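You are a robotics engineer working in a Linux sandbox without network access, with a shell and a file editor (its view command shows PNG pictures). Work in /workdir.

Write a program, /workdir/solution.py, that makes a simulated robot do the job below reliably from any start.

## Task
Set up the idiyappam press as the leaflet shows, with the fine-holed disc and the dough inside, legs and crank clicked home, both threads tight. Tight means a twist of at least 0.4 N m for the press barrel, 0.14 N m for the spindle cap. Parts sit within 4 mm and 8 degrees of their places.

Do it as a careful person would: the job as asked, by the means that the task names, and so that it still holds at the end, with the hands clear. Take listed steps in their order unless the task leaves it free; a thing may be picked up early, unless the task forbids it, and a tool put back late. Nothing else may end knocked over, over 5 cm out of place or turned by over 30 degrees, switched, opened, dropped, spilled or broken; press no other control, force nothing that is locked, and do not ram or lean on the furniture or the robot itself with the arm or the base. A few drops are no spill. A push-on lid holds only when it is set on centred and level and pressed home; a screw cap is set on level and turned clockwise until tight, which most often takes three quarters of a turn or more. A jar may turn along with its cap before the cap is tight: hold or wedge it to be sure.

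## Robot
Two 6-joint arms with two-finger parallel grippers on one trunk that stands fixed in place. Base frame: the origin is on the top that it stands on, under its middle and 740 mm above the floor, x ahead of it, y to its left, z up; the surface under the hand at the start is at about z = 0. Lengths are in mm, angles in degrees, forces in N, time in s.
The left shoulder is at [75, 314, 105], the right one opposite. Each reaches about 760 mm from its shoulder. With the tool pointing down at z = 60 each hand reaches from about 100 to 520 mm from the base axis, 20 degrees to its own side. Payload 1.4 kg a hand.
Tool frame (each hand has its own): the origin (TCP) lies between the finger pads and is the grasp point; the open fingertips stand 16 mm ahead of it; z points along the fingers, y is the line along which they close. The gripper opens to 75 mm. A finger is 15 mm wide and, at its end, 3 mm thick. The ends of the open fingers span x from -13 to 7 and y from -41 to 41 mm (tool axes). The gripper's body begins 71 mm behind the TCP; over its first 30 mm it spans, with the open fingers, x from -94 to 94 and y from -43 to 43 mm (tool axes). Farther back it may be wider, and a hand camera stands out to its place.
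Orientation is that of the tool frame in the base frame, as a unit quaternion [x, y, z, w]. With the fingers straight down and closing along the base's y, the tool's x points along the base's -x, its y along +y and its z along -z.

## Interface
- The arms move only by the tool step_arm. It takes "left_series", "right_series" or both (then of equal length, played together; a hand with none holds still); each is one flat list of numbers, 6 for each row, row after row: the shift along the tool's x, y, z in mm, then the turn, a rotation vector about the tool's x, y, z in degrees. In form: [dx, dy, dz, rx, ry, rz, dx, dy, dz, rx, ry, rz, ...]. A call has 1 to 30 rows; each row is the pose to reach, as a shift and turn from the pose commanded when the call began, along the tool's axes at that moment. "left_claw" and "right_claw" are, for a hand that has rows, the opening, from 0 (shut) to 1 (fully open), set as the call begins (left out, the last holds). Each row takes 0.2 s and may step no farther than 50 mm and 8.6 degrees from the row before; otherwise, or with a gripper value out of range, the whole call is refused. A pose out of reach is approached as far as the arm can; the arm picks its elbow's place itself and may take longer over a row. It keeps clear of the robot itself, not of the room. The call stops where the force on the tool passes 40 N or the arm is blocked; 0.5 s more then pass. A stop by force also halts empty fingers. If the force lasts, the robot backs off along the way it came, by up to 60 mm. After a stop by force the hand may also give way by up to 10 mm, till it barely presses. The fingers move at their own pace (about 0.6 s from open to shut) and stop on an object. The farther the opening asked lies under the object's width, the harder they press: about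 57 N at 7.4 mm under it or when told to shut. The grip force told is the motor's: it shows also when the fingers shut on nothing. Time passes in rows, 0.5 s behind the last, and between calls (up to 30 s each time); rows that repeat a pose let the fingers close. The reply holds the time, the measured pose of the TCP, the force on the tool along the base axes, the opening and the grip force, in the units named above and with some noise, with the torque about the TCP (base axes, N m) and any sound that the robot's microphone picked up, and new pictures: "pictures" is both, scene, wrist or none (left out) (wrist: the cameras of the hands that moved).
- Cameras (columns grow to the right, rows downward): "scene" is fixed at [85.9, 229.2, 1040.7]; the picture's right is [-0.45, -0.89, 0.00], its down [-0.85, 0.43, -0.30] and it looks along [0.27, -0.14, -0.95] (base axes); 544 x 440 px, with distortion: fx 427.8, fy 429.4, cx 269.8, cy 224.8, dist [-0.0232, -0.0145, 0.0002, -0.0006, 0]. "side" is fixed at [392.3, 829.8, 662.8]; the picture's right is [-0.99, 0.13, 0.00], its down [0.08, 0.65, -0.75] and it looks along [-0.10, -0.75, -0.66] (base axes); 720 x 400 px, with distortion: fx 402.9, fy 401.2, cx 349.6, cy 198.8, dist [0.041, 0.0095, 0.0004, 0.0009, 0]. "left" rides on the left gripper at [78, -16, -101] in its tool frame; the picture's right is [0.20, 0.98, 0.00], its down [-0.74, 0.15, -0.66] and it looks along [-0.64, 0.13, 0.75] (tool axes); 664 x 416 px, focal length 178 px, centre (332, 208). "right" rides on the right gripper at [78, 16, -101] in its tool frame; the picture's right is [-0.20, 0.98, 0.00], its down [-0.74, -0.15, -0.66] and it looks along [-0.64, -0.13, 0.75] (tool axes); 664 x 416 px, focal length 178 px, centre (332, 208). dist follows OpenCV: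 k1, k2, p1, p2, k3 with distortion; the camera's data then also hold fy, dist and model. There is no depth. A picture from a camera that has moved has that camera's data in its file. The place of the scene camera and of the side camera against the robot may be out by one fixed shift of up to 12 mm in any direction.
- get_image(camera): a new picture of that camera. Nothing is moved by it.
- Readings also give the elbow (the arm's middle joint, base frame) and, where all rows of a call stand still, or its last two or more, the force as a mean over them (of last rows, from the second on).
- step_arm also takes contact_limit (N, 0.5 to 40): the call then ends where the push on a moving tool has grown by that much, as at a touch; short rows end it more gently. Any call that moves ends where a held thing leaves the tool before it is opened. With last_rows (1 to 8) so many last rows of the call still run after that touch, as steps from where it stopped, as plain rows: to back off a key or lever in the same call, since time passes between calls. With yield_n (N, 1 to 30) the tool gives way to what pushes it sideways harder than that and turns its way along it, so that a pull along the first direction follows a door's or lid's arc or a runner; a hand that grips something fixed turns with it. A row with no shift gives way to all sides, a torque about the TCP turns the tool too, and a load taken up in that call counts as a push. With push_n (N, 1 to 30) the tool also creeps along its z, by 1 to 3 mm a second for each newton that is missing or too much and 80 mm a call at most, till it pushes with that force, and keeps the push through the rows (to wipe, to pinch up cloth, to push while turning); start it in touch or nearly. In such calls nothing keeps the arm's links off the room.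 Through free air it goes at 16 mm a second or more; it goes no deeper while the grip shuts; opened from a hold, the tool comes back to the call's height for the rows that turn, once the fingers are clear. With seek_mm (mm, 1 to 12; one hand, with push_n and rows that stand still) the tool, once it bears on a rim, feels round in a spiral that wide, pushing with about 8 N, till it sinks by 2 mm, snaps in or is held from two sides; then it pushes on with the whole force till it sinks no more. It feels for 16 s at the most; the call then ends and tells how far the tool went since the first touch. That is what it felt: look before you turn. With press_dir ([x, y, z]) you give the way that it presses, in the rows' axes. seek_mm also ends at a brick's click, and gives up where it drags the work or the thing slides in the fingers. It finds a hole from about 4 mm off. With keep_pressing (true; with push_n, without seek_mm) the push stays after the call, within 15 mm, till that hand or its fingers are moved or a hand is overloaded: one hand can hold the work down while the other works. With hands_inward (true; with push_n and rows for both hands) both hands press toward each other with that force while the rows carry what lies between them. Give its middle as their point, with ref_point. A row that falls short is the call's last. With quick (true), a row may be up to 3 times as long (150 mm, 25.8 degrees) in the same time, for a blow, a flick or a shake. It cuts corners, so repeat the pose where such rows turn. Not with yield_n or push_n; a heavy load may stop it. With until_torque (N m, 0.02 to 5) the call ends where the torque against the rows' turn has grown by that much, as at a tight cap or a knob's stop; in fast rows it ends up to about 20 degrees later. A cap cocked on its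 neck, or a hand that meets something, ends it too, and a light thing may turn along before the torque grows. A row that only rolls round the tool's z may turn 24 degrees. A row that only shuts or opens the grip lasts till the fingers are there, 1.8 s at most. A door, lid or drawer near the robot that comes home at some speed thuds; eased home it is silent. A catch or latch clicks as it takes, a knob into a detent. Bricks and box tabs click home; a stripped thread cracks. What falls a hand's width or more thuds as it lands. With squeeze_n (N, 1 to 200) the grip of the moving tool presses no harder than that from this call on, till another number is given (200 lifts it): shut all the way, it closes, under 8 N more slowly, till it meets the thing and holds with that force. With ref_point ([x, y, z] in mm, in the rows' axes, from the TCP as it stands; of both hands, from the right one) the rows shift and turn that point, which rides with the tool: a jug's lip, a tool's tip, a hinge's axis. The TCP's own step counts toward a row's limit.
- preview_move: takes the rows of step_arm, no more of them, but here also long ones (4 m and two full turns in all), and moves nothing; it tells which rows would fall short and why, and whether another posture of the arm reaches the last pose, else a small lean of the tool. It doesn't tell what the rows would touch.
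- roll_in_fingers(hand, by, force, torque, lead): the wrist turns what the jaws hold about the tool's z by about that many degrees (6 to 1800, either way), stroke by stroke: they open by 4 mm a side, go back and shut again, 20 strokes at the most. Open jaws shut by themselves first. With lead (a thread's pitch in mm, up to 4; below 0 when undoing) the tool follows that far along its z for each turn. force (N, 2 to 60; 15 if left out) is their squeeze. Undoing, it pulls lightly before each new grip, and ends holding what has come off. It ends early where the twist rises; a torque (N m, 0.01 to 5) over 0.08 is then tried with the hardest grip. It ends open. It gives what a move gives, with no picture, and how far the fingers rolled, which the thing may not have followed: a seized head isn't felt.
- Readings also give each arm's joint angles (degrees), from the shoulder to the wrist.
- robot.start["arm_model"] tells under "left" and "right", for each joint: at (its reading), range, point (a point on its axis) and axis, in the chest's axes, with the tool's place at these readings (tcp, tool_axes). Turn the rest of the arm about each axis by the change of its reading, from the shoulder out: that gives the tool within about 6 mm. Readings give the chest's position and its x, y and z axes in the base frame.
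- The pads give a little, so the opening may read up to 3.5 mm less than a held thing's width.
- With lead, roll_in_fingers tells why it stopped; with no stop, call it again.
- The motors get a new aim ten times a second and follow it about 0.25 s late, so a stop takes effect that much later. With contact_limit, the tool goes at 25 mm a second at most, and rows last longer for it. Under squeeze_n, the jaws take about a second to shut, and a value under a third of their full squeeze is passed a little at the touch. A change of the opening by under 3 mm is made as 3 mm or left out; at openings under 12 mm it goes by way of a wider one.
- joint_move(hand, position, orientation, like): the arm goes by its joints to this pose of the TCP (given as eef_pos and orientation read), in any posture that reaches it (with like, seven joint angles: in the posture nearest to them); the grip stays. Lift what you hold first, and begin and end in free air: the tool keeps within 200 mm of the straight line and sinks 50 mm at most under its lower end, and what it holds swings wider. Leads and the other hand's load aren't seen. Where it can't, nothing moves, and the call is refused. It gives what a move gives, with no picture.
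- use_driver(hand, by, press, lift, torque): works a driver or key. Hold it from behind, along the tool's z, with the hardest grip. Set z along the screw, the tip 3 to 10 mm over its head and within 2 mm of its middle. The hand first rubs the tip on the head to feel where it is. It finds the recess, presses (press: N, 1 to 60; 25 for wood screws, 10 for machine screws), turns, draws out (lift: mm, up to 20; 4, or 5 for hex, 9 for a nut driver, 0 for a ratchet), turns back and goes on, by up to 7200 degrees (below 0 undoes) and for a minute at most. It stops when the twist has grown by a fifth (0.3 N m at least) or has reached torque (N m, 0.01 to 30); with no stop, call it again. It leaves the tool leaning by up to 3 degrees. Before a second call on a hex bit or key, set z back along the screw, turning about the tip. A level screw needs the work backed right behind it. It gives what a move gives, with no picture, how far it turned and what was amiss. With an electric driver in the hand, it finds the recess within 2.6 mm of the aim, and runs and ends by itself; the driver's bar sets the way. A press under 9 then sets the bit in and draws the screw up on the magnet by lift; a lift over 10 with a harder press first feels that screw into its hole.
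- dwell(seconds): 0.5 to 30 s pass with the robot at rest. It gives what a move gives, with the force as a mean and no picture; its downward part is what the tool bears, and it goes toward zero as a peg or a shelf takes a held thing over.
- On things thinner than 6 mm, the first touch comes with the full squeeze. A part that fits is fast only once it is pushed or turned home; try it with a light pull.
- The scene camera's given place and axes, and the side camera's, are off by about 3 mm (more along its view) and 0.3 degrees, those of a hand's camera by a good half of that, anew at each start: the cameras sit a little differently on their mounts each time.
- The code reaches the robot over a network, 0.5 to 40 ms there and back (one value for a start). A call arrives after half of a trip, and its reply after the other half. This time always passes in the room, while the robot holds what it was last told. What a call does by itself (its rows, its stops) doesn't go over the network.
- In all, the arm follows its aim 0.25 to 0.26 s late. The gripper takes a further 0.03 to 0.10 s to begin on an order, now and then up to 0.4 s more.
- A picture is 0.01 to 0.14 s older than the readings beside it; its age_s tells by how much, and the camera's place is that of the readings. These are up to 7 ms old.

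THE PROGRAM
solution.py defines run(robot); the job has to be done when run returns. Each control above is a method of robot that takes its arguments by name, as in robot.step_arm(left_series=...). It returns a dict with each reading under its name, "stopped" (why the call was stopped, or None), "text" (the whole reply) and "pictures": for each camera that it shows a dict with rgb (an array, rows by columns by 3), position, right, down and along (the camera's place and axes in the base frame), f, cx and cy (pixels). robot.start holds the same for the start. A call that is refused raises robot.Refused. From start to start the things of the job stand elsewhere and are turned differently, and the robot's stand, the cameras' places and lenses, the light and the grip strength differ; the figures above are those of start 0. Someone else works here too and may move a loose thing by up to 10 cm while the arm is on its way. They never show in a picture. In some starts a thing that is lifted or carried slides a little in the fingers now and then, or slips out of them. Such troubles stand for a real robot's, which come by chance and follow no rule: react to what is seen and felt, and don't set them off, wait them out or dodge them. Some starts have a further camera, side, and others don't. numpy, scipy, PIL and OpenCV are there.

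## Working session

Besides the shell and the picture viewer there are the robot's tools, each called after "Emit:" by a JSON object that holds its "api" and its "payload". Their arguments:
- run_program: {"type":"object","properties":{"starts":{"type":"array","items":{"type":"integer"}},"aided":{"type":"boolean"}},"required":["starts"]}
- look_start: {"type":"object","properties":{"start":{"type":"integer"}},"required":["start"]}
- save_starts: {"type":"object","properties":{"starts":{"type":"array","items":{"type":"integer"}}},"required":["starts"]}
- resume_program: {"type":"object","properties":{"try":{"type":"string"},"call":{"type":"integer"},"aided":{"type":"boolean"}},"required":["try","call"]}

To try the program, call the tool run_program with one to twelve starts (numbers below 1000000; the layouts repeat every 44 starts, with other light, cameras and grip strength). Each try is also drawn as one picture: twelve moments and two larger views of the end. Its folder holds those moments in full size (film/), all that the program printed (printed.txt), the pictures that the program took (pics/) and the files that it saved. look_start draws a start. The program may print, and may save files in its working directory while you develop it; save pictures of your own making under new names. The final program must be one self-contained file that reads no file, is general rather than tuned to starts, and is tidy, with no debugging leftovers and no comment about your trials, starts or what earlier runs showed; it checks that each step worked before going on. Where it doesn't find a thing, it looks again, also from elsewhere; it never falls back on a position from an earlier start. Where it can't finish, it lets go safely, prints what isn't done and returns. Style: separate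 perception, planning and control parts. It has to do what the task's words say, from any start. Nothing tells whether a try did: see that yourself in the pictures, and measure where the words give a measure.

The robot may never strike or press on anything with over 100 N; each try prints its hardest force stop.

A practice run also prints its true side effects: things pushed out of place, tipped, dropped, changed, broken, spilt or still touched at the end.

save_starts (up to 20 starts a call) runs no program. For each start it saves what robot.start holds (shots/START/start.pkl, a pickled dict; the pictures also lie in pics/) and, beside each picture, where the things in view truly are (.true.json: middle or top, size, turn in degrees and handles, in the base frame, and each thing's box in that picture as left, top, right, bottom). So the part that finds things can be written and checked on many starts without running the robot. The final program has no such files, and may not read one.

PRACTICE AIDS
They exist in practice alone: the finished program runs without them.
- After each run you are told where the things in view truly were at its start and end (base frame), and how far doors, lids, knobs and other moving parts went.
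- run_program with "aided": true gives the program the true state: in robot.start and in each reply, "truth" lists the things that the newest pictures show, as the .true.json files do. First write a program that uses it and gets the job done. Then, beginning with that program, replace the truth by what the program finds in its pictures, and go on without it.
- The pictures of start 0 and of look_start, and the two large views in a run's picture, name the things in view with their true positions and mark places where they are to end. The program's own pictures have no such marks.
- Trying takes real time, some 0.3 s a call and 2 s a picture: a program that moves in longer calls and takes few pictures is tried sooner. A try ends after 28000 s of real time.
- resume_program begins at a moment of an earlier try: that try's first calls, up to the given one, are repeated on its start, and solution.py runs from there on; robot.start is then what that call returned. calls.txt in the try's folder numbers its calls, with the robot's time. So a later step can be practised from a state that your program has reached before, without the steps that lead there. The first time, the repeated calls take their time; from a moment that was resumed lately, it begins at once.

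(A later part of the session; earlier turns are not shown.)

```bash
cd /workdir && cat src/s30_vision.py src/s40_search.py
```

```text
# ======================================================================================
# Perception: pictures, and the fitting of the models' outlines to them
# ======================================================================================

def camera_pose(picture):
    axes = np.array([picture["right"], picture["down"], picture["along"]], float).T
    return pose(picture["position"], Rotation.from_matrix(axes).as_matrix())


def sample(image, pixels, mode=cv2.INTER_LINEAR):
    """Image values at an array of pixel positions, zero outside the image."""
    flat = pixels.reshape(-1, 2).astype(np.float32)
    padded = np.zeros((-(-len(flat) // 1024) * 1024, 2), np.float32)
    padded[:len(flat)] = flat
    values = cv2.remap(image, padded.reshape(-1, 1024, 2), None, mode)
    return values.reshape(len(padded), *image.shape[2:])[:len(flat)].reshape(
        pixels.shape[:-1] + image.shape[2:])


def tints(rgb):
    """Brightness, yellowness and redness, as logarithms."""
    red, green, blue = np.moveaxis(np.log(rgb + 4), -1, 0)
    return np.stack([(red + green) / 2, (red + green) / 2 - blue, red - green], -1)


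def thinned(source, count):
    """A mask that keeps no more than so many evenly spread points of each feature."""
    sizes = np.unique(source, return_counts=True)[1]
    return np.concatenate([(np.arange(n) + 0.5) % (n / min(n, count)) < 1 for n in sizes] + [[]]) > 0


class Rig:
    """What is learnt about one camera and, for a hand's camera, about the arm that bears it."""

    SAG = np.array([0.0, 0.05, 0.02, 0.35, 0.3, 0.0])          # degrees for each N m
    PLAY = np.array([0.14, 0.03, 0.01, 0.02, 0.08, 0.06])      # degrees that a link trails its motor
    ARM_SPREAD = (1, 1, 1, 3, 2.5, 2.5, 2, 2, 3, 0.2, 0.2, 0.2, 15, 8, 4, 0.6, 1.2, 0.01)
    FIXED_SPREAD = (1e-3,) * 6 + (8, 8, 8, 0.4, 0.4, 0.4) + (1e-3,) * 6

    def __init__(self, mount, kinematics=None):
        self.mount, self.kinematics = mount, kinematics
        self.errors = np.zeros(18)     # joint zeros; shift and turn of the camera; of the arm's foot
        self.spread = np.array(self.ARM_SPREAD if kinematics else self.FIXED_SPREAD, float)
        self.table_tints = None

    def bend(self, q, drag=0.0, load=0.0):
        """How far the links lie from their motors, by weight and by play in the gears."""
        return self.SAG * self.kinematics.gravity(q, load) - self.PLAY * drag

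    def foot(self):
        return shifted(turn_about(self.kinematics.base, self.errors[15:]), self.errors[12:15])

    def camera(self):
        return self.mount @ pose(self.errors[6:9], rot(self.errors[9:12]))

    def chain(self, q):
        """As the kinematics' chain, with the errors taken in."""
        points, axes, tool = self.kinematics.chain(q + self.errors[:6])
        foot = self.foot()
        return apply(foot, points), axes @ foot[:3, :3].T, foot @ tool

    def learn_table(self, views, points):
        """Takes the brighter half of what shows at these points as the table's colour."""
        found = np.vstack([tints(sample(view.image, view.project(points))[view.visible(points)])
                           for view in views])
        self.table_tints = np.median(found[found[:, 0] >= np.median(found[:, 0])], axis=0)


def twists_about(pivot, axes):
    """Twists (columns) of a mm along each axis, then of a degree about each axis."""
    return np.c_[np.r_[axes.T, np.zeros((3, 3))], np.radians(np.c_[np.cross(pivot, axes), axes].T)]


class View:
    """One picture with the pose of its camera and the parts of the hand that stood in its way."""

    DIRECTIONS = 8

    def __init__(self, picture, rig, joints=None, own_hulls=()):
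        self.rig, self.joints, self.own_hulls = rig, joints, list(own_hulls)
        self.jitter = np.zeros(6)
        self.image = cv2.GaussianBlur(picture["rgb"].astype(np.float32), (0, 0), 0.6)
        self.size = np.array(self.image.shape[1::-1])
        self.focal = np.array([picture["f"], picture.get("fy", picture["f"])])
        self.centre = np.array([picture["cx"], picture["cy"]]) - 0.5
        self.dist = picture.get("dist")
        self.maps = {}
        self.update()

    def update(self):
        """Works out the camera's pose, and how it moves with each unknown of the rig."""
        self.twists = np.zeros((6, 18))
        self.tool = np.eye(4)
        if self.joints is not None:
            points, axes, self.tool = self.rig.chain(self.joints + self.jitter)
            self.twists[:, :6] = np.radians(np.c_[np.cross(points, axes), axes].T)
            self.twists[:, 12:] = twists_about(points[0], np.eye(3))
        self.pose = self.tool @ self.rig.camera()
        self.eye = self.pose[:3, 3]
        self.twists[:, 6:12] = twists_about(self.eye, self.pose[:3, :3].T)

    def project(self, points):
        local = (points - self.eye) @ self.pose[:3, :3]
        flat = local[..., :2] / np.maximum(local[..., 2:], 1e-3)
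        if self.dist is not None:
            k1, k2, p1, p2, k3 = self.dist
            x, y = np.moveaxis(flat.clip(-1.2, 1.2), -1, 0)
            r2 = x * x + y * y
            gain = 1 + r2 * (k1 + r2 * (k2 + r2 * k3))
            flat = np.stack([x * gain + 2 * p1 * x * y + p2 * (r2 + 2 * x * x),
                             y * gain + 2 * p2 * x * y + p1 * (r2 + 2 * y * y)], -1)
        return flat.clip(-50, 50) * self.focal + self.centre

    def inside(self, pixels, border=4):
        return ((pixels > border) & (pixels < self.size - 1 - border)).all(-1)

    def visible(self, points, things=()):
        """Which points lie in the picture and are hidden by neither the hand nor the things."""
        seen = self.inside(self.project(points))
        hulls = [(hull, self.tool @ frame) for hull, frame in self.own_hulls]
        for hull, frame in hulls + [item for thing in things for item in thing.hulls()]:
            if seen.any():
                back = inverse(frame)
                seen[seen] = ~hull.hides(apply(back, self.eye), apply(back, points[seen]))
        return seen

    def outline(self, shape, frame):
        """The outline of a shape at a pose as this camera would see it, in the shape's frame."""
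        eye = apply(inverse(frame), self.eye)
        return shape.contour(eye, max(2.0 * norm(eye) / self.focal[0], 1.2))

    def contour(self, thing, things, count=70):
        """Points and tangents of the outline of a thing that nothing hides, in its own frame."""
        points, tangents, source = self.outline(thing.shape, thing.pose)
        keep = np.flatnonzero(self.visible(apply(thing.pose, points), set(things) - {thing}))
        keep = keep[thinned(source[keep], count)]
        return points[keep], tangents[keep]

    def normals(self, points, tangents):
        pixels = self.project(points)
        along = self.project(points + 0.5 * tangents) - pixels
        along /= np.maximum(norm(along), 1e-9)[..., None]
        return pixels, along[..., ::-1] * (1, -1)

    def nearest_edges(self, pixels, normals, reach):
        """Offset of the likeliest edge from each outline point, and how distinct it is."""
        steps = np.arange(-2 * np.ceil(reach) - 2, 2 * np.ceil(reach) + 3) / 2
        line = pixels[:, None] + steps[:, None] * normals[:, None]
        side = 0.8 * normals[:, None, ::-1] * (1, -1)
        colours = sum(sample(self.image, line + k * side, cv2.INTER_CUBIC) for k in (-1, 0, 1)) / 3
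        slope = norm(colours[:, 2:] - colours[:, :-2])
        slope[~(self.inside(line[:, 2:], 1) & self.inside(line[:, :-2], 1))] = 0
        left, mid, right = slope[:, :-2], slope[:, 1:-1], slope[:, 2:]
        clear = self.distinctness(mid, colours[:, 2:-2])
        merit = (((mid > left) & (mid >= right)) * clear * np.sqrt(mid)
                 * np.exp(-2 * (steps[2:-2] / reach) ** 2))
        best = np.arange(len(pixels)), merit.argmax(1)
        bend = np.minimum(left[best] - 2 * mid[best] + right[best], -1e-6)
        offset = steps[2:-2][best[1]] + (0.25 * (left[best] - right[best]) / bend).clip(-0.5, 0.5)
        return offset, np.where(merit[best] > 0, clear[best], 0.0)

    @staticmethod
    def distinctness(slope, colours):
        return slope ** 2 / (slope ** 2 + (0.035 * norm(colours) + 3.0) ** 2)

    def leverage(self, points, normals):
        """Pixels that each point moves along its normal for a twist of space (mm, radians)."""
        local = (points - self.eye) @ self.pose[:3, :3]
        scaled = normals * self.focal / local[:, 2:]
        pull = np.c_[scaled, -(scaled * local[:, :2]).sum(1) / local[:, 2]] @ self.pose[:3, :3].T
        return np.c_[pull, np.cross(points, pull)]

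    def map(self, name):
        """A picture of bytes: the evidence of a colour, or where the hand leaves the sight open."""
        if name not in self.maps:
            values = self.open_sight() if name == "open" else self.evidence(name)
            self.maps[name] = (255 * values).astype(np.uint8)
        return self.maps[name]

    def open_sight(self):
        grid = np.mgrid[4:self.size[1]:8, 4:self.size[0]:8][::-1].reshape(2, -1).T
        rays = np.c_[(grid - self.centre) / self.focal, np.ones(len(grid))]
        points = apply(self.pose, 400 * rays)
        seen = self.visible(points) | ~self.inside(self.project(points))
        seen = seen.reshape(len(range(4, self.size[1], 8)), -1).astype(np.uint8)
        return cv2.resize(seen, tuple(self.size), interpolation=cv2.INTER_NEAREST)

    def evidence(self, colour):
        bright, yellow, red = np.moveaxis(tints(self.image) - self.rig.table_tints, -1, 0)
        brass = (yellow + 0.4 * np.minimum(bright, 0) - 0.18) / 0.08
        margin = {"yellow": np.minimum(brass, (0.65 - red) / 0.1),
                  "pale": np.minimum((0.2 - yellow) / 0.06, (bright + 0.85) / 0.15),
                  "dark": np.minimum((-0.6 - bright) / 0.15, -brass),
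                  "black": (-1.25 - bright) / 0.2, "red": (red - 0.6) / 0.1}[colour]
        return 0.5 + 0.5 * np.tanh(margin / 2)

    def edge_maps(self, slack):
        """For each direction, how distinct an edge lies within slack pixels."""
        if slack not in self.maps:
            across, down = (cv2.Sobel(self.image, -1, *order, scale=0.125) for order in ((1, 0), (0, 1)))
            xx, yy, xy = (across ** 2).sum(-1), (down ** 2).sum(-1), (across * down).sum(-1)
            slope, twice = np.sqrt(xx + yy), np.arctan2(2 * xy, xx - yy)
            ridge = slope >= 0.8 * cv2.dilate(slope, np.ones((3, 3)))
            clear = 255 * self.distinctness(slope, self.image) * ridge
            disc = cv2.getStructuringElement(cv2.MORPH_ELLIPSE, (2 * slack + 1,) * 2)
            self.maps[slack] = np.array([
                cv2.dilate((clear * np.cos(twice - angle).clip(0) ** 2).astype(np.uint8), disc)
                for angle in np.arange(self.DIRECTIONS, dtype=np.float32) * 2 * np.pi / self.DIRECTIONS])
        return self.maps[slack]

    def look_up(self, maps, channels, points):
        """Values (0 to 1) of a stack of maps where points show, and whether they do."""
        pixels = self.project(points)
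        u, v = np.moveaxis(pixels.round().astype(int).clip(0, self.size - 1), -1, 0)
        seen = self.inside(pixels) & (self.map("open")[v, u] > 0)
        return maps[channels, v, u] * seen / 255, seen


class Freedom:
    """How far a set of things may have moved together: spreads of shift and turn about a frame."""

    def __init__(self, things, spread, frame=None):
        self.things, self.spread = list(things), np.maximum(np.array(spread, float), 1e-3)
        self.frame = pose(self.things[0].place) if frame is None else frame
        self.value = np.zeros(6)

    def twists(self):
        return twists_about(self.frame[:3, 3], self.frame[:3, :3].T)

    def move(self, step):
        motion = self.frame @ pose(step[:3], rot(step[3:])) @ inverse(self.frame)
        for thing in self.things:
            thing.pose = motion @ thing.pose
        self.frame = shifted(self.frame, self.frame[:3, :3] @ step[:3])
        self.value += step


def on_table(thing, shift, yaw, rise=0.0):
    turns = thing.shape.period or lean_of(thing.pose) > 10
    return Freedom([thing], (shift, shift, rise, 0, 0, yaw if turns else 0))


JITTER = np.array([0.10, 0.06, 0.06, 0.10, 0.10, 0.10])        # joint errors that no model explains


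def fit(views, things, freedoms, reaches=(3, 2, 1.5), rigs=(), others=(), jitter=0.0):
    """Moves things and, if asked, the views and the rigs' errors till outlines lie on the edges.

    Reaches are the search ranges in pixels of the successive rounds; others only hide things.
    """
    loose = views if jitter else []
    spreads = ([free.spread for free in freedoms] + [JITTER * jitter] * len(loose)
               + [rig.spread for rig in rigs])
    bounds = np.cumsum([0] + [len(spread) for spread in spreads])
    slot = {owner: np.arange(bounds[i], bounds[i + 1])
            for i, owner in enumerate([*freedoms, *loose, *rigs])}
    prior = np.concatenate(spreads) ** -2.0
    for reach in reaches:
        pairs = [(view, thing, *view.contour(thing, [*things, *others]))
                 for view in views for thing in things]
        for _ in range(3):
            value = np.concatenate([free.value for free in freedoms] + [view.jitter for view in loose]
                                   + [rig.errors for rig in rigs])
            matrix, gradient = np.diag(prior), -prior * value
            for view, thing, points, tangents in pairs:
                blocks = [(free, free.twists()) for free in freedoms if thing in free.things]
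                blocks += [(view, -view.twists[:, :6])] * (view in loose)
                blocks += [(view.rig, -view.twists)] * (view.rig in rigs)
                if len(points) < 6 or not blocks:
                    continue
                points = apply(thing.pose, points)
                pixels, normals = view.normals(points, tangents @ thing.pose[:3, :3].T)
                offset, clear = view.nearest_edges(pixels, normals, reach)
                weight = clear / (1 + (offset / (0.35 * reach)) ** 2)
                weight *= min(1.0, 40 / len(points)) / (0.3 * reach) ** 2
                rows = view.leverage(points, normals) @ np.hstack([twists for _, twists in blocks])
                index = np.concatenate([slot[owner] for owner, _ in blocks])
                matrix[np.ix_(index, index)] += rows.T @ (rows * weight[:, None])
                gradient[index] += rows.T @ (weight * offset)
            step = np.linalg.solve(matrix, gradient)
            for free in freedoms:
                free.move(step[slot[free]])
            for rig in rigs:
                rig.errors += step[slot[rig]]
            for view in loose:
                view.jitter += step[slot[view]]
            for view in views:
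                view.update()


def match(views, thing, others=()):
    """How well the pictures bear a thing out, from 0 to 1: by its outline and by its colours."""
    edges, colours = [np.zeros(6)], []
    for view in views:
        points, tangents = view.contour(thing, others)
        if len(points) >= 8:
            pixels, normals = view.normals(apply(thing.pose, points), tangents @ thing.pose[:3, :3].T)
            offset, clear = view.nearest_edges(pixels, normals, 1.5)
            edges.append(clear * np.exp(-0.5 * (offset / 0.7) ** 2))
        for solid in thing.shape.solids:
            if solid.colour:
                points = apply(thing.pose, solid.surface(16))
                seen = view.visible(points, set(others) - {thing})
                colours.append(sample(view.map(solid.colour), view.project(points))[seen] / 255)
    colours = np.concatenate(colours)
    return float(np.concatenate(edges).mean() * (0.3 + 0.7 * (colours.sum() + 1) / (len(colours) + 2)))
# ======================================================================================
# Perception: searching the table for things
# ======================================================================================

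WORK_AREA = np.array([(140.0, -620.0), (560.0, 640.0)])


def grid(area, step):
    (x0, y0), (x1, y1) = area
    return np.mgrid[x0:x1:step, y0:y1:step, 0:1].reshape(3, -1).T


def around(place, radius):
    return np.array([place[:2] - radius, place[:2] + radius])


def likeness(views, shape, turn, places, slack):
    """A quick measure of how well a shape shows at each of some places that lie close together."""
    frame = pose(places.mean(0), turn)
    sums, counts = np.zeros((2, 2, len(places)))
    for view in views:
        if not view.inside(view.project(frame[:3, 3]), -60):
            continue
        points, tangents, source = view.outline(shape, frame)
        keep = thinned(source, 48 // len(set(source)))
        points, tangents = points[keep] @ turn.T, tangents[keep] @ turn.T
        normals = view.normals(points + frame[:3, 3], tangents)[1]
        directions = np.rint(bearing(normals.T) / 180 * View.DIRECTIONS).astype(int) % View.DIRECTIONS
        probes = [(0, view.edge_maps(slack), directions, points)]
        probes += [(1, view.map(solid.colour)[None], 0, solid.surface(8) @ turn.T)
                   for solid in shape.solids if solid.colour]
        for cue, maps, channels, offsets in probes:
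            values, seen = view.look_up(maps, channels, places[:, None] + offsets)
            sums[cue] += values.mean(1)
            counts[cue] += seen.mean(1)
    edges, colours = sums / (counts + 0.3)
    return edges * (0.3 + 0.7 * colours)


def scan(views, shape, turns, places, slack, count):
    """The poses at which a shape shows best, no two of them at the same spot."""
    cells = np.unique((places[:, :2] - places[0, :2]) // 110 @ (1, 100), return_inverse=True)[1]
    scores = np.zeros((len(turns), len(places)))
    for (i, turn), cell in itertools.product(enumerate(turns), range(cells.max() + 1)):
        scores[i, cells == cell] = likeness(views, shape, turn, places[cells == cell], slack)
    poses = []
    for _ in range(count):
        i, j = np.unravel_index(scores.argmax(), scores.shape)
        poses.append(pose(places[j], turns[i]))
        scores[:, norm(places - places[j]) < 15] = 0
    return poses


def yaws(period, step):
    return [rot([0, 0, yaw]) for yaw in np.arange(0, period or 1, step)]


def vacant(places, things):
    """The places that lie in none of the things."""
    for thing in things:
        for hull, frame in thing.hulls():
            local = apply(inverse(frame), places) * (1, 1, 0) + hull.centre * UP
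            places = places[hull.distance(local) > 3]
    return places


def standing(views, kind, area, height, others, count):
    """Things of a kind that may stand upright in an area, with how well each matches, best first."""
    shape = SHAPES[kind]
    core, axis = shape.core()
    places = vacant(grid(area, 4.0) + height * UP, others) - axis
    found = []
    for spot in scan(views, core, yaws(0, 1), places, 1, count):
        poses = [turn_about(apply(spot, axis), rotvec(turn)) @ spot for turn in yaws(shape.period, 6)]
        best = max(poses, key=lambda p: likeness(views, shape, p[:3, :3], p[None, :3, 3], 1)[0])
        thing = Thing(kind, best)
        fit(views, [thing], [on_table(thing, 4, 6)], (3, 2), others=others)
        found.append((match(views, thing, others), thing))
    return sorted(found, key=lambda entry: -entry[0])


def find_trays(views):
    """The two trays, left one first."""
    places = grid(WORK_AREA + [(90, 110), (-90, -110)], 10.0)
    trays = []
    for _ in range(2):
        tray = Thing("tray", scan(views, SHAPES["tray"], yaws(180, 5), places, 3, 1)[0])
        fit(views, [tray], [on_table(tray, 10, 5)], (5, 3, 2))
        trays.append(tray)
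        places = places[norm(places - tray.place) > 260]
    return sorted(trays, key=lambda tray: -tray.place[1])


def coarseness(views, disc, others):
    """How dark the darkest patch on a disc's face is: fine holes leave hardly any."""
    spots = np.mgrid[-26:26, -26:26, 4:5].reshape(3, -1).T
    face, points = norm(spots[:, :2]) < 20, apply(disc.pose, spots)
    depths = []
    for view in sorted(views, key=lambda view: norm(view.eye - disc.place) ** 2 / view.eye[2]):
        if len(depths) < 3 and view.visible(points[face], set(others) - {disc}).all():
            light = sample(view.image, view.project(points))[:, :2].mean(1)
            light = cv2.GaussianBlur(light.reshape(52, 52), (0, 0), 1.0).ravel()[face]
            depths.append(1 - light.min() / np.median(light))
    return np.mean(depths) if depths else 1.0
```

```bash
cd /workdir && cat src/s50_bench.py src/s60_plan.py
```

```text
# ======================================================================================
# Perception: what is known of the table, and keeping it up to date
# ======================================================================================

class Setback(Exception):
    """Something did not go as meant; the step has to be looked at and tried again."""


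KIT = (("bracket", 1, 4), ("dish", 1, 4), ("barrel", 1, 4), ("cap", 1, 4), ("disc", 3, 14),
       ("piston", 1, 4), ("dough", 1, 4), ("crank", 1, 4), ("leg", 3, 7))    # kind, number, foot height
FOUND = 0.4                # match over several views from which a thing counts as found
SEEN = 0.3                 # match in one view from which a thing counts as still there
FINE_HOLES = 0.26          # coarseness below which a disc is the fine-holed one


class Bench:
    """The trays, the press as far as it is built (the board first), and the loose parts."""

    def __init__(self, scene):
        scene.rig.learn_table([scene], grid(WORK_AREA, 20.0))
        quality, board = standing([scene], "board", WORK_AREA, 0, [], 3)[0]
        if quality < FOUND:
            raise Setback("the board is not in sight")
        board.pose = upright(board.place, wrap(yaw_of(board.pose) + 90, 120) - 90)
        self.trays, self.press, self.loose, self.spares = find_trays([scene]), [board], [], []
        fit([scene], self.things, [on_table(thing, 5, 2) for thing in self.things], (3, 2), [scene.rig])

    @property
    def board(self):
        return self.press[0]

    @property
    def things(self):
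        return self.trays + self.press + self.loose + self.spares

    def fitted(self, kind):
        return next(thing for thing in self.press if thing.kind == kind)

    def without(self, *things):
        return [thing for thing in self.things if thing not in things]

    def extent(self, border):
        points = np.vstack([thing.skin()[:, :2] for thing in (*self.trays, self.board)])
        return np.array([points.min(0) - border, points.max(0) + border])

    def calibrate(self, rig, views, scene):
        """Finds a first estimate of an arm's errors from the outlines of the trays and the board."""
        table = grid(WORK_AREA, 20.0)
        rig.learn_table(views, table[sample(scene.map("pale"), scene.project(table)) > 128])
        marks = self.trays + [self.board]
        guesses = np.random.default_rng(0).normal(size=(6, 18)) * rig.spread * 0.7
        for rig.errors in [np.zeros(18), *guesses]:
            for view in views:
                view.jitter[:] = 0
                view.update()
            fit(views, marks, [], (30, 20, 12), [rig], jitter=0.3)
            fit(views, marks, [], (8, 5, 3), [rig], jitter=1.0)
            if np.mean([match(views, mark) for mark in marks]) > FOUND:
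                return
        raise Setback("a hand's pictures do not agree with the scene camera's")

    def adjust(self, views, reaches):
        """Fits all things and all rigs to all views at once."""
        fit(views, self.things, [on_table(thing, 4, 2) for thing in self.things], reaches,
            list({view.rig: None for view in views}), jitter=1.0)

    def find_kit(self, views):
        for kind, number, height in KIT:
            for quality, thing in standing(views, kind, self.extent(20), height, self.things, number + 2):
                taken = [other for other in self.loose if other.kind == kind]
                if quality > FOUND and len(taken) < number and all(
                        norm(other.place - thing.place) > 15 for other in taken):
                    self.loose.append(thing)
        self.spares = [thing for thing in self.loose
                       if thing.kind == "disc" and coarseness(views, thing, self.things) > FINE_HOLES]
        self.loose = [thing for thing in self.loose if thing not in self.spares]

    def landmarks(self, view, subjects):
        return [thing for thing in self.without(*subjects)
                if thing.kind == "tray" or norm((thing.place - view.eye)[:2]) < 300]

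    def sight(self, views, subjects, freedom, held=()):
        """Refits some things and, by what stands around, the views; tells how well they match."""
        fit(views, subjects + self.landmarks(views[-1], subjects), [freedom], (4, 2.5, 1.5),
            others=held, jitter=3.0)
        return max(match(views[-1:], thing, [*self.things, *held]) for thing in subjects)

    def sight_part(self, views, part):
        return self.sight(views, [part], on_table(part, 2.0, 3.0, 0.3))

    def sight_press(self, views, held=()):
        return self.sight(views, self.press, Freedom(self.press, (1.5, 1.5, 0, 0, 0, 2.0)), held)

    def find_press(self, views, centre, turns):
        """Fits the press anew about a centre, from several guesses of how far it has turned."""
        back = pose(-self.board.place * (1, 1, 0))
        poses, tried = [back @ thing.pose for thing in self.press], []
        for turn in turns:
            for thing, old in zip(self.press, poses):
                thing.pose = upright((*centre[:2], 0), turn) @ old
            fit(views, self.press, [Freedom(self.press, (3, 3, 0, 0, 0, 4))], (6, 4, 2.5))
            quality = sum(match(views, thing, self.things) for thing in self.press)
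            tried.append((quality, [thing.pose for thing in self.press]))
        for thing, best in zip(self.press, max(tried, key=lambda entry: entry[0])[1]):
            thing.pose = best
        return self.sight_press(views)

    def sight_fitted(self, views, part):
        """Checks a part just set into the press; gives its match, and a copy that is where it shows."""
        copy = Thing(part.kind, part.pose)
        spread = (2, 2, 2, 2, 2, 4 * bool(part.shape.period))
        fit(views, [copy], [Freedom([copy], spread)], (4, 2.5, 1.5), others=self.press)
        return match(views, copy, self.press), copy


def sight_held(view, kind, grip):
    """Fits a part in the fingers as it was taken, and as it may have slid or swung since.

    Gives for either the match and the part's pose in the tool's frame.
    """
    part = Thing("squeezed dough" if kind == "dough" else kind, grip)
    frame = upright(apply(view.tool, TIP), heading_of(view.tool))
    by_wall = np.array([0.8, 0.4, 0.5, 2.6, 1.5, 1.0]) * bool(HANDLING[kind].offset)

    def refit(sink, swing, spread, reach):
        part.pose = frame @ pose(-sink * UP, rot([0, swing, 0])) @ inverse(frame) @ view.tool @ grip
        fit([view], [part], [Freedom([part], spread + by_wall, frame)], (reach, 2, 1.5))
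        return match([view], part), inverse(view.tool) @ part.pose

    slid = [refit(sink, swing, (1.2, 0.3, 1.5, 0.4, 2, 2.5), 4)
            for sink in (1, 4, 7, 11) for swing in (0, -5, 5, -11, 11)]
    return refit(0, 0, (0.6, 0.3, 0.5, 0.4, 1, 0.5), 2.5), max(slid, key=lambda entry: entry[0])
# ======================================================================================
# Planning: reach, free space and routes
# ======================================================================================

def tool_at(point, heading, tilt):
    """The pose of the tool that has its tip at a point."""
    turn = tool_turn(heading, tilt)
    return pose(point - turn @ TIP, turn)


def radial(arm, point):
    return bearing(point - arm.kinematics.base)


def margin(arm, tool):
    return arm.kinematics.margin(arm.motors(tool))


def least_tilt(arm, spots, start=0.0, spare=3.0):
    """The least tilt at which the tip reaches all these points with their headings, or None."""
    for tilt in np.arange(start, 66, 2.0):
        if all(margin(arm, tool_at(point, heading, tilt)) > spare for point, heading in spots):
            return tilt
    return None


def column(centre, radius, height):
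    return np.array([polar(radius, angle, z) + (*centre, 0)
                     for angle in range(0, 360, 15) for z in np.arange(0, height, 20)])


ROBOT_BODY = np.vstack([column((60, 300), 66, 180), column((60, -300), 66, 180),
                        column((-30, 0), 60, 500)])


class Space:
    """What stands in the way of a hand: things, the robot's body, the table, the leaflet behind."""

    BACK_SLOPE = 0.6

    def __init__(self, things, back, floor=0.0):
        self.points = np.vstack([ROBOT_BODY] + [thing.skin() for thing in things])
        self.back, self.floor = back, floor

    def clearance(self, tool, hulls, above=-np.inf):
        """Least distance of hulls on the tool from what is in the way above a height."""
        points = self.points[(norm(self.points - tool[:3, 3]) < 230) & (self.points[:, 2] > above)]
        least = 100.0
        for hull, frame in hulls:
            frame = tool @ frame
            x, _, z = apply(frame, hull.corners).T
            least = min(least, (self.back + self.BACK_SLOPE * z - x).min())
            if self.floor > above:
                least = min(least, z.min() - self.floor)
            near = points[norm(points - apply(frame, hull.centre)) < hull.radius + least]
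            if len(near):
                least = min(least, hull.distance(apply(inverse(frame), near)).min())
        return least


def hand_hulls(gap):
    return gripper_hulls(gap) + [(CAMERA_STALK, np.eye(4))]


def raised(arm, q, height, back):
    """Motor angles with the tip at a height at the least, and drawn back toward the arm's foot."""
    tool = arm.rig.chain(q)[2]
    point = apply(tool, TIP)
    point[2] = max(point[2], height)
    point -= polar(back, radial(arm, point))
    tilt = least_tilt(arm, [(point, heading_of(tool))], tilt_of(tool), 1.0)
    return None if tilt is None else arm.motors(tool_at(point, heading_of(tool), tilt))


def route(arm, space, hulls, start, end):
    """Corners of a short way through the joints that keeps clear, the more so the farther out."""
    def tool(q):
        return arm.rig.chain(q)[2]

    ends = [(tool(q)[:3, 3], space.clearance(tool(q), hulls)) for q in (start, end)]

    def lack(corners):
        worst = 0.0
        for a, b in zip(corners, corners[1:]):
            for share in np.linspace(0, 1, 2 + int(abs(b - a).max() / 2.5))[1:]:
                here = tool(a + (b - a) * share)
                need = min(32.0, *(room + 0.25 * norm(here[:3, 3] - at) for at, room in ends))
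                worst = max(worst, need - space.clearance(here, hulls))
                if worst > best[0]:
                    return worst
        return worst

    ways = [[start, end]]
    for height, back in itertools.product(range(100, 380, 40), (0, 110)):
        first, last = raised(arm, start, height, 0), raised(arm, end, height, back)
        ways += [[start, *vias, end] for vias in ([first], [last], [first, last])
                 if all(via is not None for via in vias)]
    best = np.inf, None
    for corners in sorted(ways, key=lambda way: norm(np.diff(way, axis=0)).sum()):
        best = min(best, (lack(corners), corners), key=lambda entry: entry[0])
        if best[0] < 2.0:
            break
    return best[1][1:]


def rest_pose(arm):
    return arm.rig.chain(np.array([-78.0 * arm.sign, -10, -3, 81, 0, 0]))[2]


def survey_poses(arm, space, board, count=10):
    """Poses from which a hand sees the board and the trays, with its joints as varied as can be."""
    options = []
    for x, y, swing, (z, lean) in itertools.product((-60, 0, 60), range(-330, 331, 55), (-50, 0, 50),
                                                    ((165, 0), (230, 0), (165, 28))):
        target = np.array([board[0] + x, board[1] + y, z])
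        heading = radial(arm, target) + swing
        point = target - polar(0.45 * z + 2 * lean, heading)
        if norm((point - arm.kinematics.base)[:2]) > 210 and abs(heading) < 85:
            tilt = least_tilt(arm, [(point, heading)], lean, 5.0)
            tool = tool_at(point, heading, tilt or 0.0)
            if (tilt is not None and tilt < 31 and arm.motors(tool)[2] > -52
                    and space.clearance(tool, hand_hulls(75)) > 28):
                options.append(tool)
    angles = np.array([arm.motors(tool) for tool in options]) * (1, 1, 0.7, 2, 1.5, 0.5)
    chosen = [min(range(len(options)), key=lambda i: norm(options[i][:2, 3] - board[:2] + (70, 0)))]
    while len(chosen) < count:
        chosen.append(norm(angles[:, None] - angles[chosen]).min(1).argmax())
    return [options[i] for i in sorted(chosen, key=lambda i: arm.sign * angles[i, 0])]


HOVER = 45.0               # over a part before it is taken
ABOVE_ENTRY = 15.0         # over the press before a part goes in
STROKE = 96.0              # of the hand as it screws


@dataclass(frozen=True)
class Grasp:
    """Which arm takes an upright part, and how."""

    arm: object
    kind: str
    heading: float
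    tilt: float
    side: int = 1

    def tool(self, foot, turned=0.0):
        """The tool's pose when the part's foot is at a place and the part is turned by an angle."""
        how, heading = HANDLING[self.kind], self.heading + turned
        point = foot + polar(self.side * how.offset, heading + 90, how.height)
        return (turn_about(point, polar(-self.side * how.flare, heading))
                @ tool_at(point, heading, self.tilt))


def effort(arm, space, tool, gap, rise, push=0.0):
    """How awkward it is to come down by a height to a pose and to push there; inf if impossible."""
    low, high = arm.motors(tool), arm.motors(shifted(tool, rise * UP))
    lead = arm.lead(low, TIP, -push * UP)
    spare = min(arm.kinematics.margin(q) for q in (low, high, low + lead))
    if spare < 2.5:
        return np.inf
    fingertips = apply(tool, TIP)[2] - TIP_DEPTH
    room = min(space.clearance(shifted(tool, height * UP), hand_hulls(gap), fingertips + 1)
               for height in np.linspace(0, rise, 3))
    if room < 2:
        return np.inf
    return (2 * max(0, 12 - room) + 0.08 * abs(low[5]) + 0.4 * max(0, -40 - low[2])
            + max(0, 6 - spare) + 2 * max(0, abs(lead).max() - 15))


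def headings(arm, place):
    return radial(arm, place) + np.arange(-90, 91, 15)


def obstacles(bench, part):
    """What the hand must miss as it takes a part: all else, and what juts out of the part."""
    space = Space(bench.without(part), bench.extent(0)[1, 0])
    if part.kind == "crank":
        space.points = np.vstack([space.points, apply(part.pose, part.shape.solids[0].skin)])
    return space


def lift_of(bench, part):
    """How far a part has to be lifted straight up to be free."""
    inside = norm((part.place - bench.board.place)[:2]) < 80
    return max(HOVER, inside * (HANDLING[part.kind].entry + ABOVE_ENTRY - part.place[2]))


def plan_transfer(arms, bench, part, goal):
    """The best grasp for taking a part to a goal, and the angle that it is turned by on the way."""
    how, space, lift = HANDLING[part.kind], obstacles(bench, part), lift_of(bench, part)
    foot = goal[:3, 3] * (1, 1, 0) + how.let_go * UP
    rise, period = how.entry + ABOVE_ENTRY - how.let_go, part.shape.period
    best = np.inf, None, None
    for tilt, arm, side in itertools.product(range(4, 60, 3), arms, (1, -1)[:1 + bool(how.offset)]):
        if tilt >= best[0]:
            break

        @functools.cache
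        def placing(heading):
            tool = Grasp(arm, part.kind, heading, tilt, side).tool(foot)
            return effort(arm, space, tool, how.parting, rise, how.push)

        for heading in headings(arm, part.place):
            grasp = Grasp(arm, part.kind, heading, tilt, side)
            cost = tilt + effort(arm, space, grasp.tool(part.place), how.opening, lift)
            if cost >= best[0]:
                continue
            ends = []
            if period:
                turn = yaw_of(goal) - yaw_of(part.pose)
                ends += [(wrap(heading + turn + k), 0) for k in np.arange(0, 360, period)]
            if part.kind != "bracket":
                ends += [(end, 10 * bool(period)) for end in headings(arm, foot)]
            for end, penalty in ends:
                if cost + penalty + placing(end) < best[0]:
                    best = cost + penalty + placing(end), grasp, wrap(end - heading)
    if best[1] is None:
        raise Setback(f"no arm can bring the {part.kind} to its place")
    return best[1:]


def plan_regrip(arms, bench, part, push, stroke=0.0):
    """The best grasp for pushing a part of the press, or for turning it by a stroke."""
    how, space = HANDLING[part.kind], obstacles(bench, part)
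    best = np.inf, None
    for tilt, arm in itertools.product(range(4, 60, 3), arms):
        if tilt >= best[0]:
            break
        for heading in headings(arm, part.place) + stroke / 2:
            grasp = Grasp(arm, part.kind, heading, tilt)
            cost = tilt + max(effort(arm, space, grasp.tool(part.place, turned), how.opening, rise, push)
                              for turned, rise in ((0, 25), (-stroke / 2, 0), (-stroke - 12, 0)))
            best = min(best, (cost, grasp), key=lambda entry: entry[0])
    if best[1] is None:
        raise Setback(f"no arm can get hold of the {part.kind}")
    return best[1]
```

```bash
cd /workdir && cat src/s70_control.py
```

```text
# ======================================================================================
# Control
# ======================================================================================

class Stopped(Setback):
    """A move was refused, or ended before its last row."""


class Arm:
    """One arm: the aim given to its motors, their readings, and the true pose of its tool."""

    OPENING = 75.0
    STIFFNESS = np.radians([80.0, 80.0, 80.0, 10.0, 10.0, 10.0])    # N m for each degree of lag
    FRICTION = np.array([0.24, 0.31, 0.43, 0.34, 0.3, 0.25])        # degrees of lag lost to friction
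    LOADED = np.array([0.0, 0.05, 0.0, 0.0, 0.0, 0.0])              # and more for each N m borne

    def __init__(self, body, name):
        self.body, self.name = body, name
        self.sign = 1 if name == "right" else -1
        self.kinematics = Kinematics((60, -300 * self.sign, 105))
        start = body.robot.start
        self.read(start)
        self.aim = self.joints.copy()
        self.rig = Rig(inverse(self.kinematics.tool(self.joints)) @ camera_pose(start["pictures"][name]),
                       self.kinematics)
        self.held, self.grip = None, None  # the part in the fingers, and its pose in the tool's frame
        self.taken = None                  # that pose as it was taken, or as it was after sliding
        self.adrift = True                 # whether the robot's aim may differ from the one kept here
        self.squeeze = 200.0
        self.trim = np.zeros(6)            # joint errors that the last picture showed
        self.learnt = np.zeros((2, 6))     # further lag met in each way of each joint

    @property
    def load(self):
        return HANDLING[self.held.kind].mass if self.held else 0.0

    def read(self, reply):
        """Takes in a reply; the joint angles are sharpened by the reading of the tool's pose."""
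        def value(key):
            return np.array(reply[f"{self.name}_{key}"], float)

        angles = value("joint angles")[[0, 1, 3, 4, 5, 6]] - (0, 0, 90, 0, 90, 0)
        angles *= (self.sign, 1, 1, 1, self.sign, self.sign)
        tool = self.kinematics.tool(angles)
        miss = np.r_[value("eef_pos") - tool[:3, 3],
                     rotvec(Rotation.from_quat(value("orientation")).as_matrix() @ tool[:3, :3].T)]
        weight = np.repeat([0.4, 0.8], 3)
        rows = self.kinematics.jacobian(angles, tool[:3, 3]) * weight[:, None]
        self.joints = angles + np.linalg.solve(rows.T @ rows + np.eye(6), rows.T @ (miss * weight))
        self.gap, self.force, self.torque = float(value("finger_gap")), value("contact_force"), value("torque")

    def drag(self):
        """The way in which each motor pulls its link, from -1 to 1."""
        return np.tanh((self.aim - self.joints - self.lead(self.joints)) / 0.1)

    def links(self):
        """Joint angles as the links stand, before the rig's constant errors."""
        return self.joints + self.rig.bend(self.joints, self.drag(), self.load)

    @property
    def tool(self):
        return self.rig.chain(self.links() + self.trim)[2]

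    def foot_height(self):
        """How high the foot of the held part is."""
        return (self.tool @ self.grip)[2, 3]

    def motors(self, tool):
        """Motor angles that bring the tool to a true pose."""
        q = self.kinematics.joints(inverse(self.rig.foot()) @ tool) - self.rig.errors[:6] - self.trim
        return q - self.rig.bend(q, 0.0, self.load)

    def rows(self, aims):
        back = inverse(self.kinematics.tool(self.aim))
        steps = [back @ self.kinematics.tool(q) for q in aims]
        return [float(x) for step in steps for x in (*step[:3, 3], *rotvec(step))]

    def play(self, aims, gap=None, **options):
        """Sends the motors through a list of aims."""
        if gap is not None:
            options[f"{self.name}_claw"] = float(np.clip(gap / self.OPENING, 0, 1))
        aims = np.clip(aims, self.kinematics.LOW + 0.5, self.kinematics.HIGH - 0.5)
        for first in range(0, len(aims), 30):
            part = aims[first:first + 30]
            options[f"{self.name}_series"] = self.rows(part)
            reply = self.body.call("step_arm", **options)
            self.aim = part[-1]
            if reply["stopped"] or "out of reach" in reply["text"]:
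                self.aim, self.adrift = self.joints.copy(), True
                raise Stopped(reply["stopped"] or "a pose was out of reach")

    def set_fingers(self, gap, squeeze=200.0):
        options = {"squeeze_n": squeeze} if squeeze != self.squeeze else {}
        self.squeeze = squeeze
        self.play([self.aim] * (9 if squeeze < 60 else 5), gap, **options)

    def anchor(self):
        """In free air, makes the robot's aim and the one kept here the same."""
        tool = self.kinematics.tool(self.aim)
        self.body.call("joint_move", hand=self.name, position=tool[:3, 3].tolist(),
                       orientation=Rotation.from_matrix(tool[:3, :3]).as_quat().tolist())
        self.adrift = False

    def between(self, start, end, speed):
        """Aims from one to another, straight in the joints, no farther apart than speed (mm)."""
        tools = [self.kinematics.tool(start + (end - start) * share) for share in np.linspace(0, 1, 9)]
        steps = [inverse(a) @ b for a, b in zip(tools, tools[1:])]
        count = 8 * max(max(norm(step[:3, 3]) / speed, norm(rotvec(step)) / min(speed / 4, 7.5))
                        for step in steps)
        count = max(int(np.ceil(count)), 1)
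        return [start + (end - start) * (i + 1) / count for i in range(count)]

    def follow(self, corners, speed=35.0, rest=1, **options):
        """Moves through a list of motor angles."""
        aims = [self.aim]
        for corner in corners:
            aims += self.between(aims[-1], corner, speed)
        self.play(aims[1:] + aims[-1:] * rest, **options)

    def lead(self, q, point=(0, 0, 0), force=(0, 0, 0), torque=(0, 0, 0)):
        """By how much the aim must lead the motors to bear the load and to exert a wrench."""
        points, axes, tool = self.rig.chain(q)
        weight = self.kinematics.gravity(q, self.load) - self.kinematics.gravity(q)
        push = np.cross(axes, apply(tool, point) - points) @ force / 1000
        return (push + axes @ torque - weight) / self.STIFFNESS

    def aim_for(self, tool, *wrench):
        q = self.motors(tool)
        return q + self.lead(q, *wrench)

    def go(self, tools, speed=35.0, **options):
        """Moves through a list of true poses."""
        self.follow([self.aim_for(tool) for tool in tools], speed, **options)

    def approach(self, tool, point=TIP, speed=10.0, **options):
        """A short move to a true pose that allows for friction; a point of the tool is exact.

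        The wrist joints jerk when they start, so small errors of theirs are left to the arm.
        """
        change = self.motors(tool) - self.motors(self.tool)
        spot = apply(self.kinematics.tool(self.joints), point)
        jacobian = self.kinematics.jacobian(self.joints, spot)[:3]
        left = change[3:] * (abs(change[3:]) < 0.6)
        change += np.r_[np.linalg.solve(jacobian[:, :3], jacobian[:, 3:] @ left), -left]
        moving = np.r_[norm(jacobian.T[:3]) * abs(change[:3]) > 0.3, change[3:] != 0]
        way = np.sign(change)
        goal = self.joints + change + self.rig.PLAY * (way - self.drag())
        side = (way > 0).astype(int), np.arange(6)
        friction = self.FRICTION + self.LOADED * abs(self.kinematics.gravity(goal, self.load))
        aim = goal + self.lead(goal) + way * friction + self.learnt[side]
        self.follow([np.where(moving, aim, self.aim)], speed, **options)
        if abs(goal - self.joints)[moving].max(initial=0) < 1.0:
            self.learnt[side] = (self.learnt[side] + 0.3 * moving * (goal - self.joints)).clip(-0.5, 0.5)

    def settle(self, tool, point=TIP, within=1.5):
        """Approaches a pose, and again as long as a point of the tool misses it."""
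        for _ in range(4):
            self.approach(tool, point)
            if norm(apply(self.tool, point) - apply(tool, point)) < within:
                return

    def press(self, tools, force, speed=12.0, **options):
        """Moves through true poses with a lead that presses down at the tip."""
        self.follow([self.aim_for(tool, TIP, -force * UP) for tool in tools], speed, **options)

    def view(self):
        """A new picture of the hand's camera; fitting it goes on to correct the arm's trim."""
        view = View(self.body.picture(self.name), self.rig, self.links(), gripper_hulls(self.gap, grown=2))
        view.jitter = self.trim = self.trim.copy()
        view.update()
        return view


class Body:
    """The robot: both arms, the scene camera and the microphone."""

    def __init__(self, robot):
        self.robot, self.heard = robot, ""
        self.arms = [Arm(self, name) for name in ("left", "right")]
        self.scene_rig = Rig(camera_pose(robot.start["pictures"]["scene"]))

    def call(self, control, **arguments):
        try:
            reply = getattr(self.robot, control)(**arguments)
        except self.robot.Refused as refusal:
            raise Stopped(f"the robot refused a move: {refusal}") from None
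        for arm in self.arms:
            arm.read(reply)
        self.heard += str(reply.get("heard") or "")
        return reply

    def picture(self, camera):
        return self.robot.get_image(camera=camera)["pictures"][camera]

    def scene(self):
        return View(self.picture("scene"), self.scene_rig)
```

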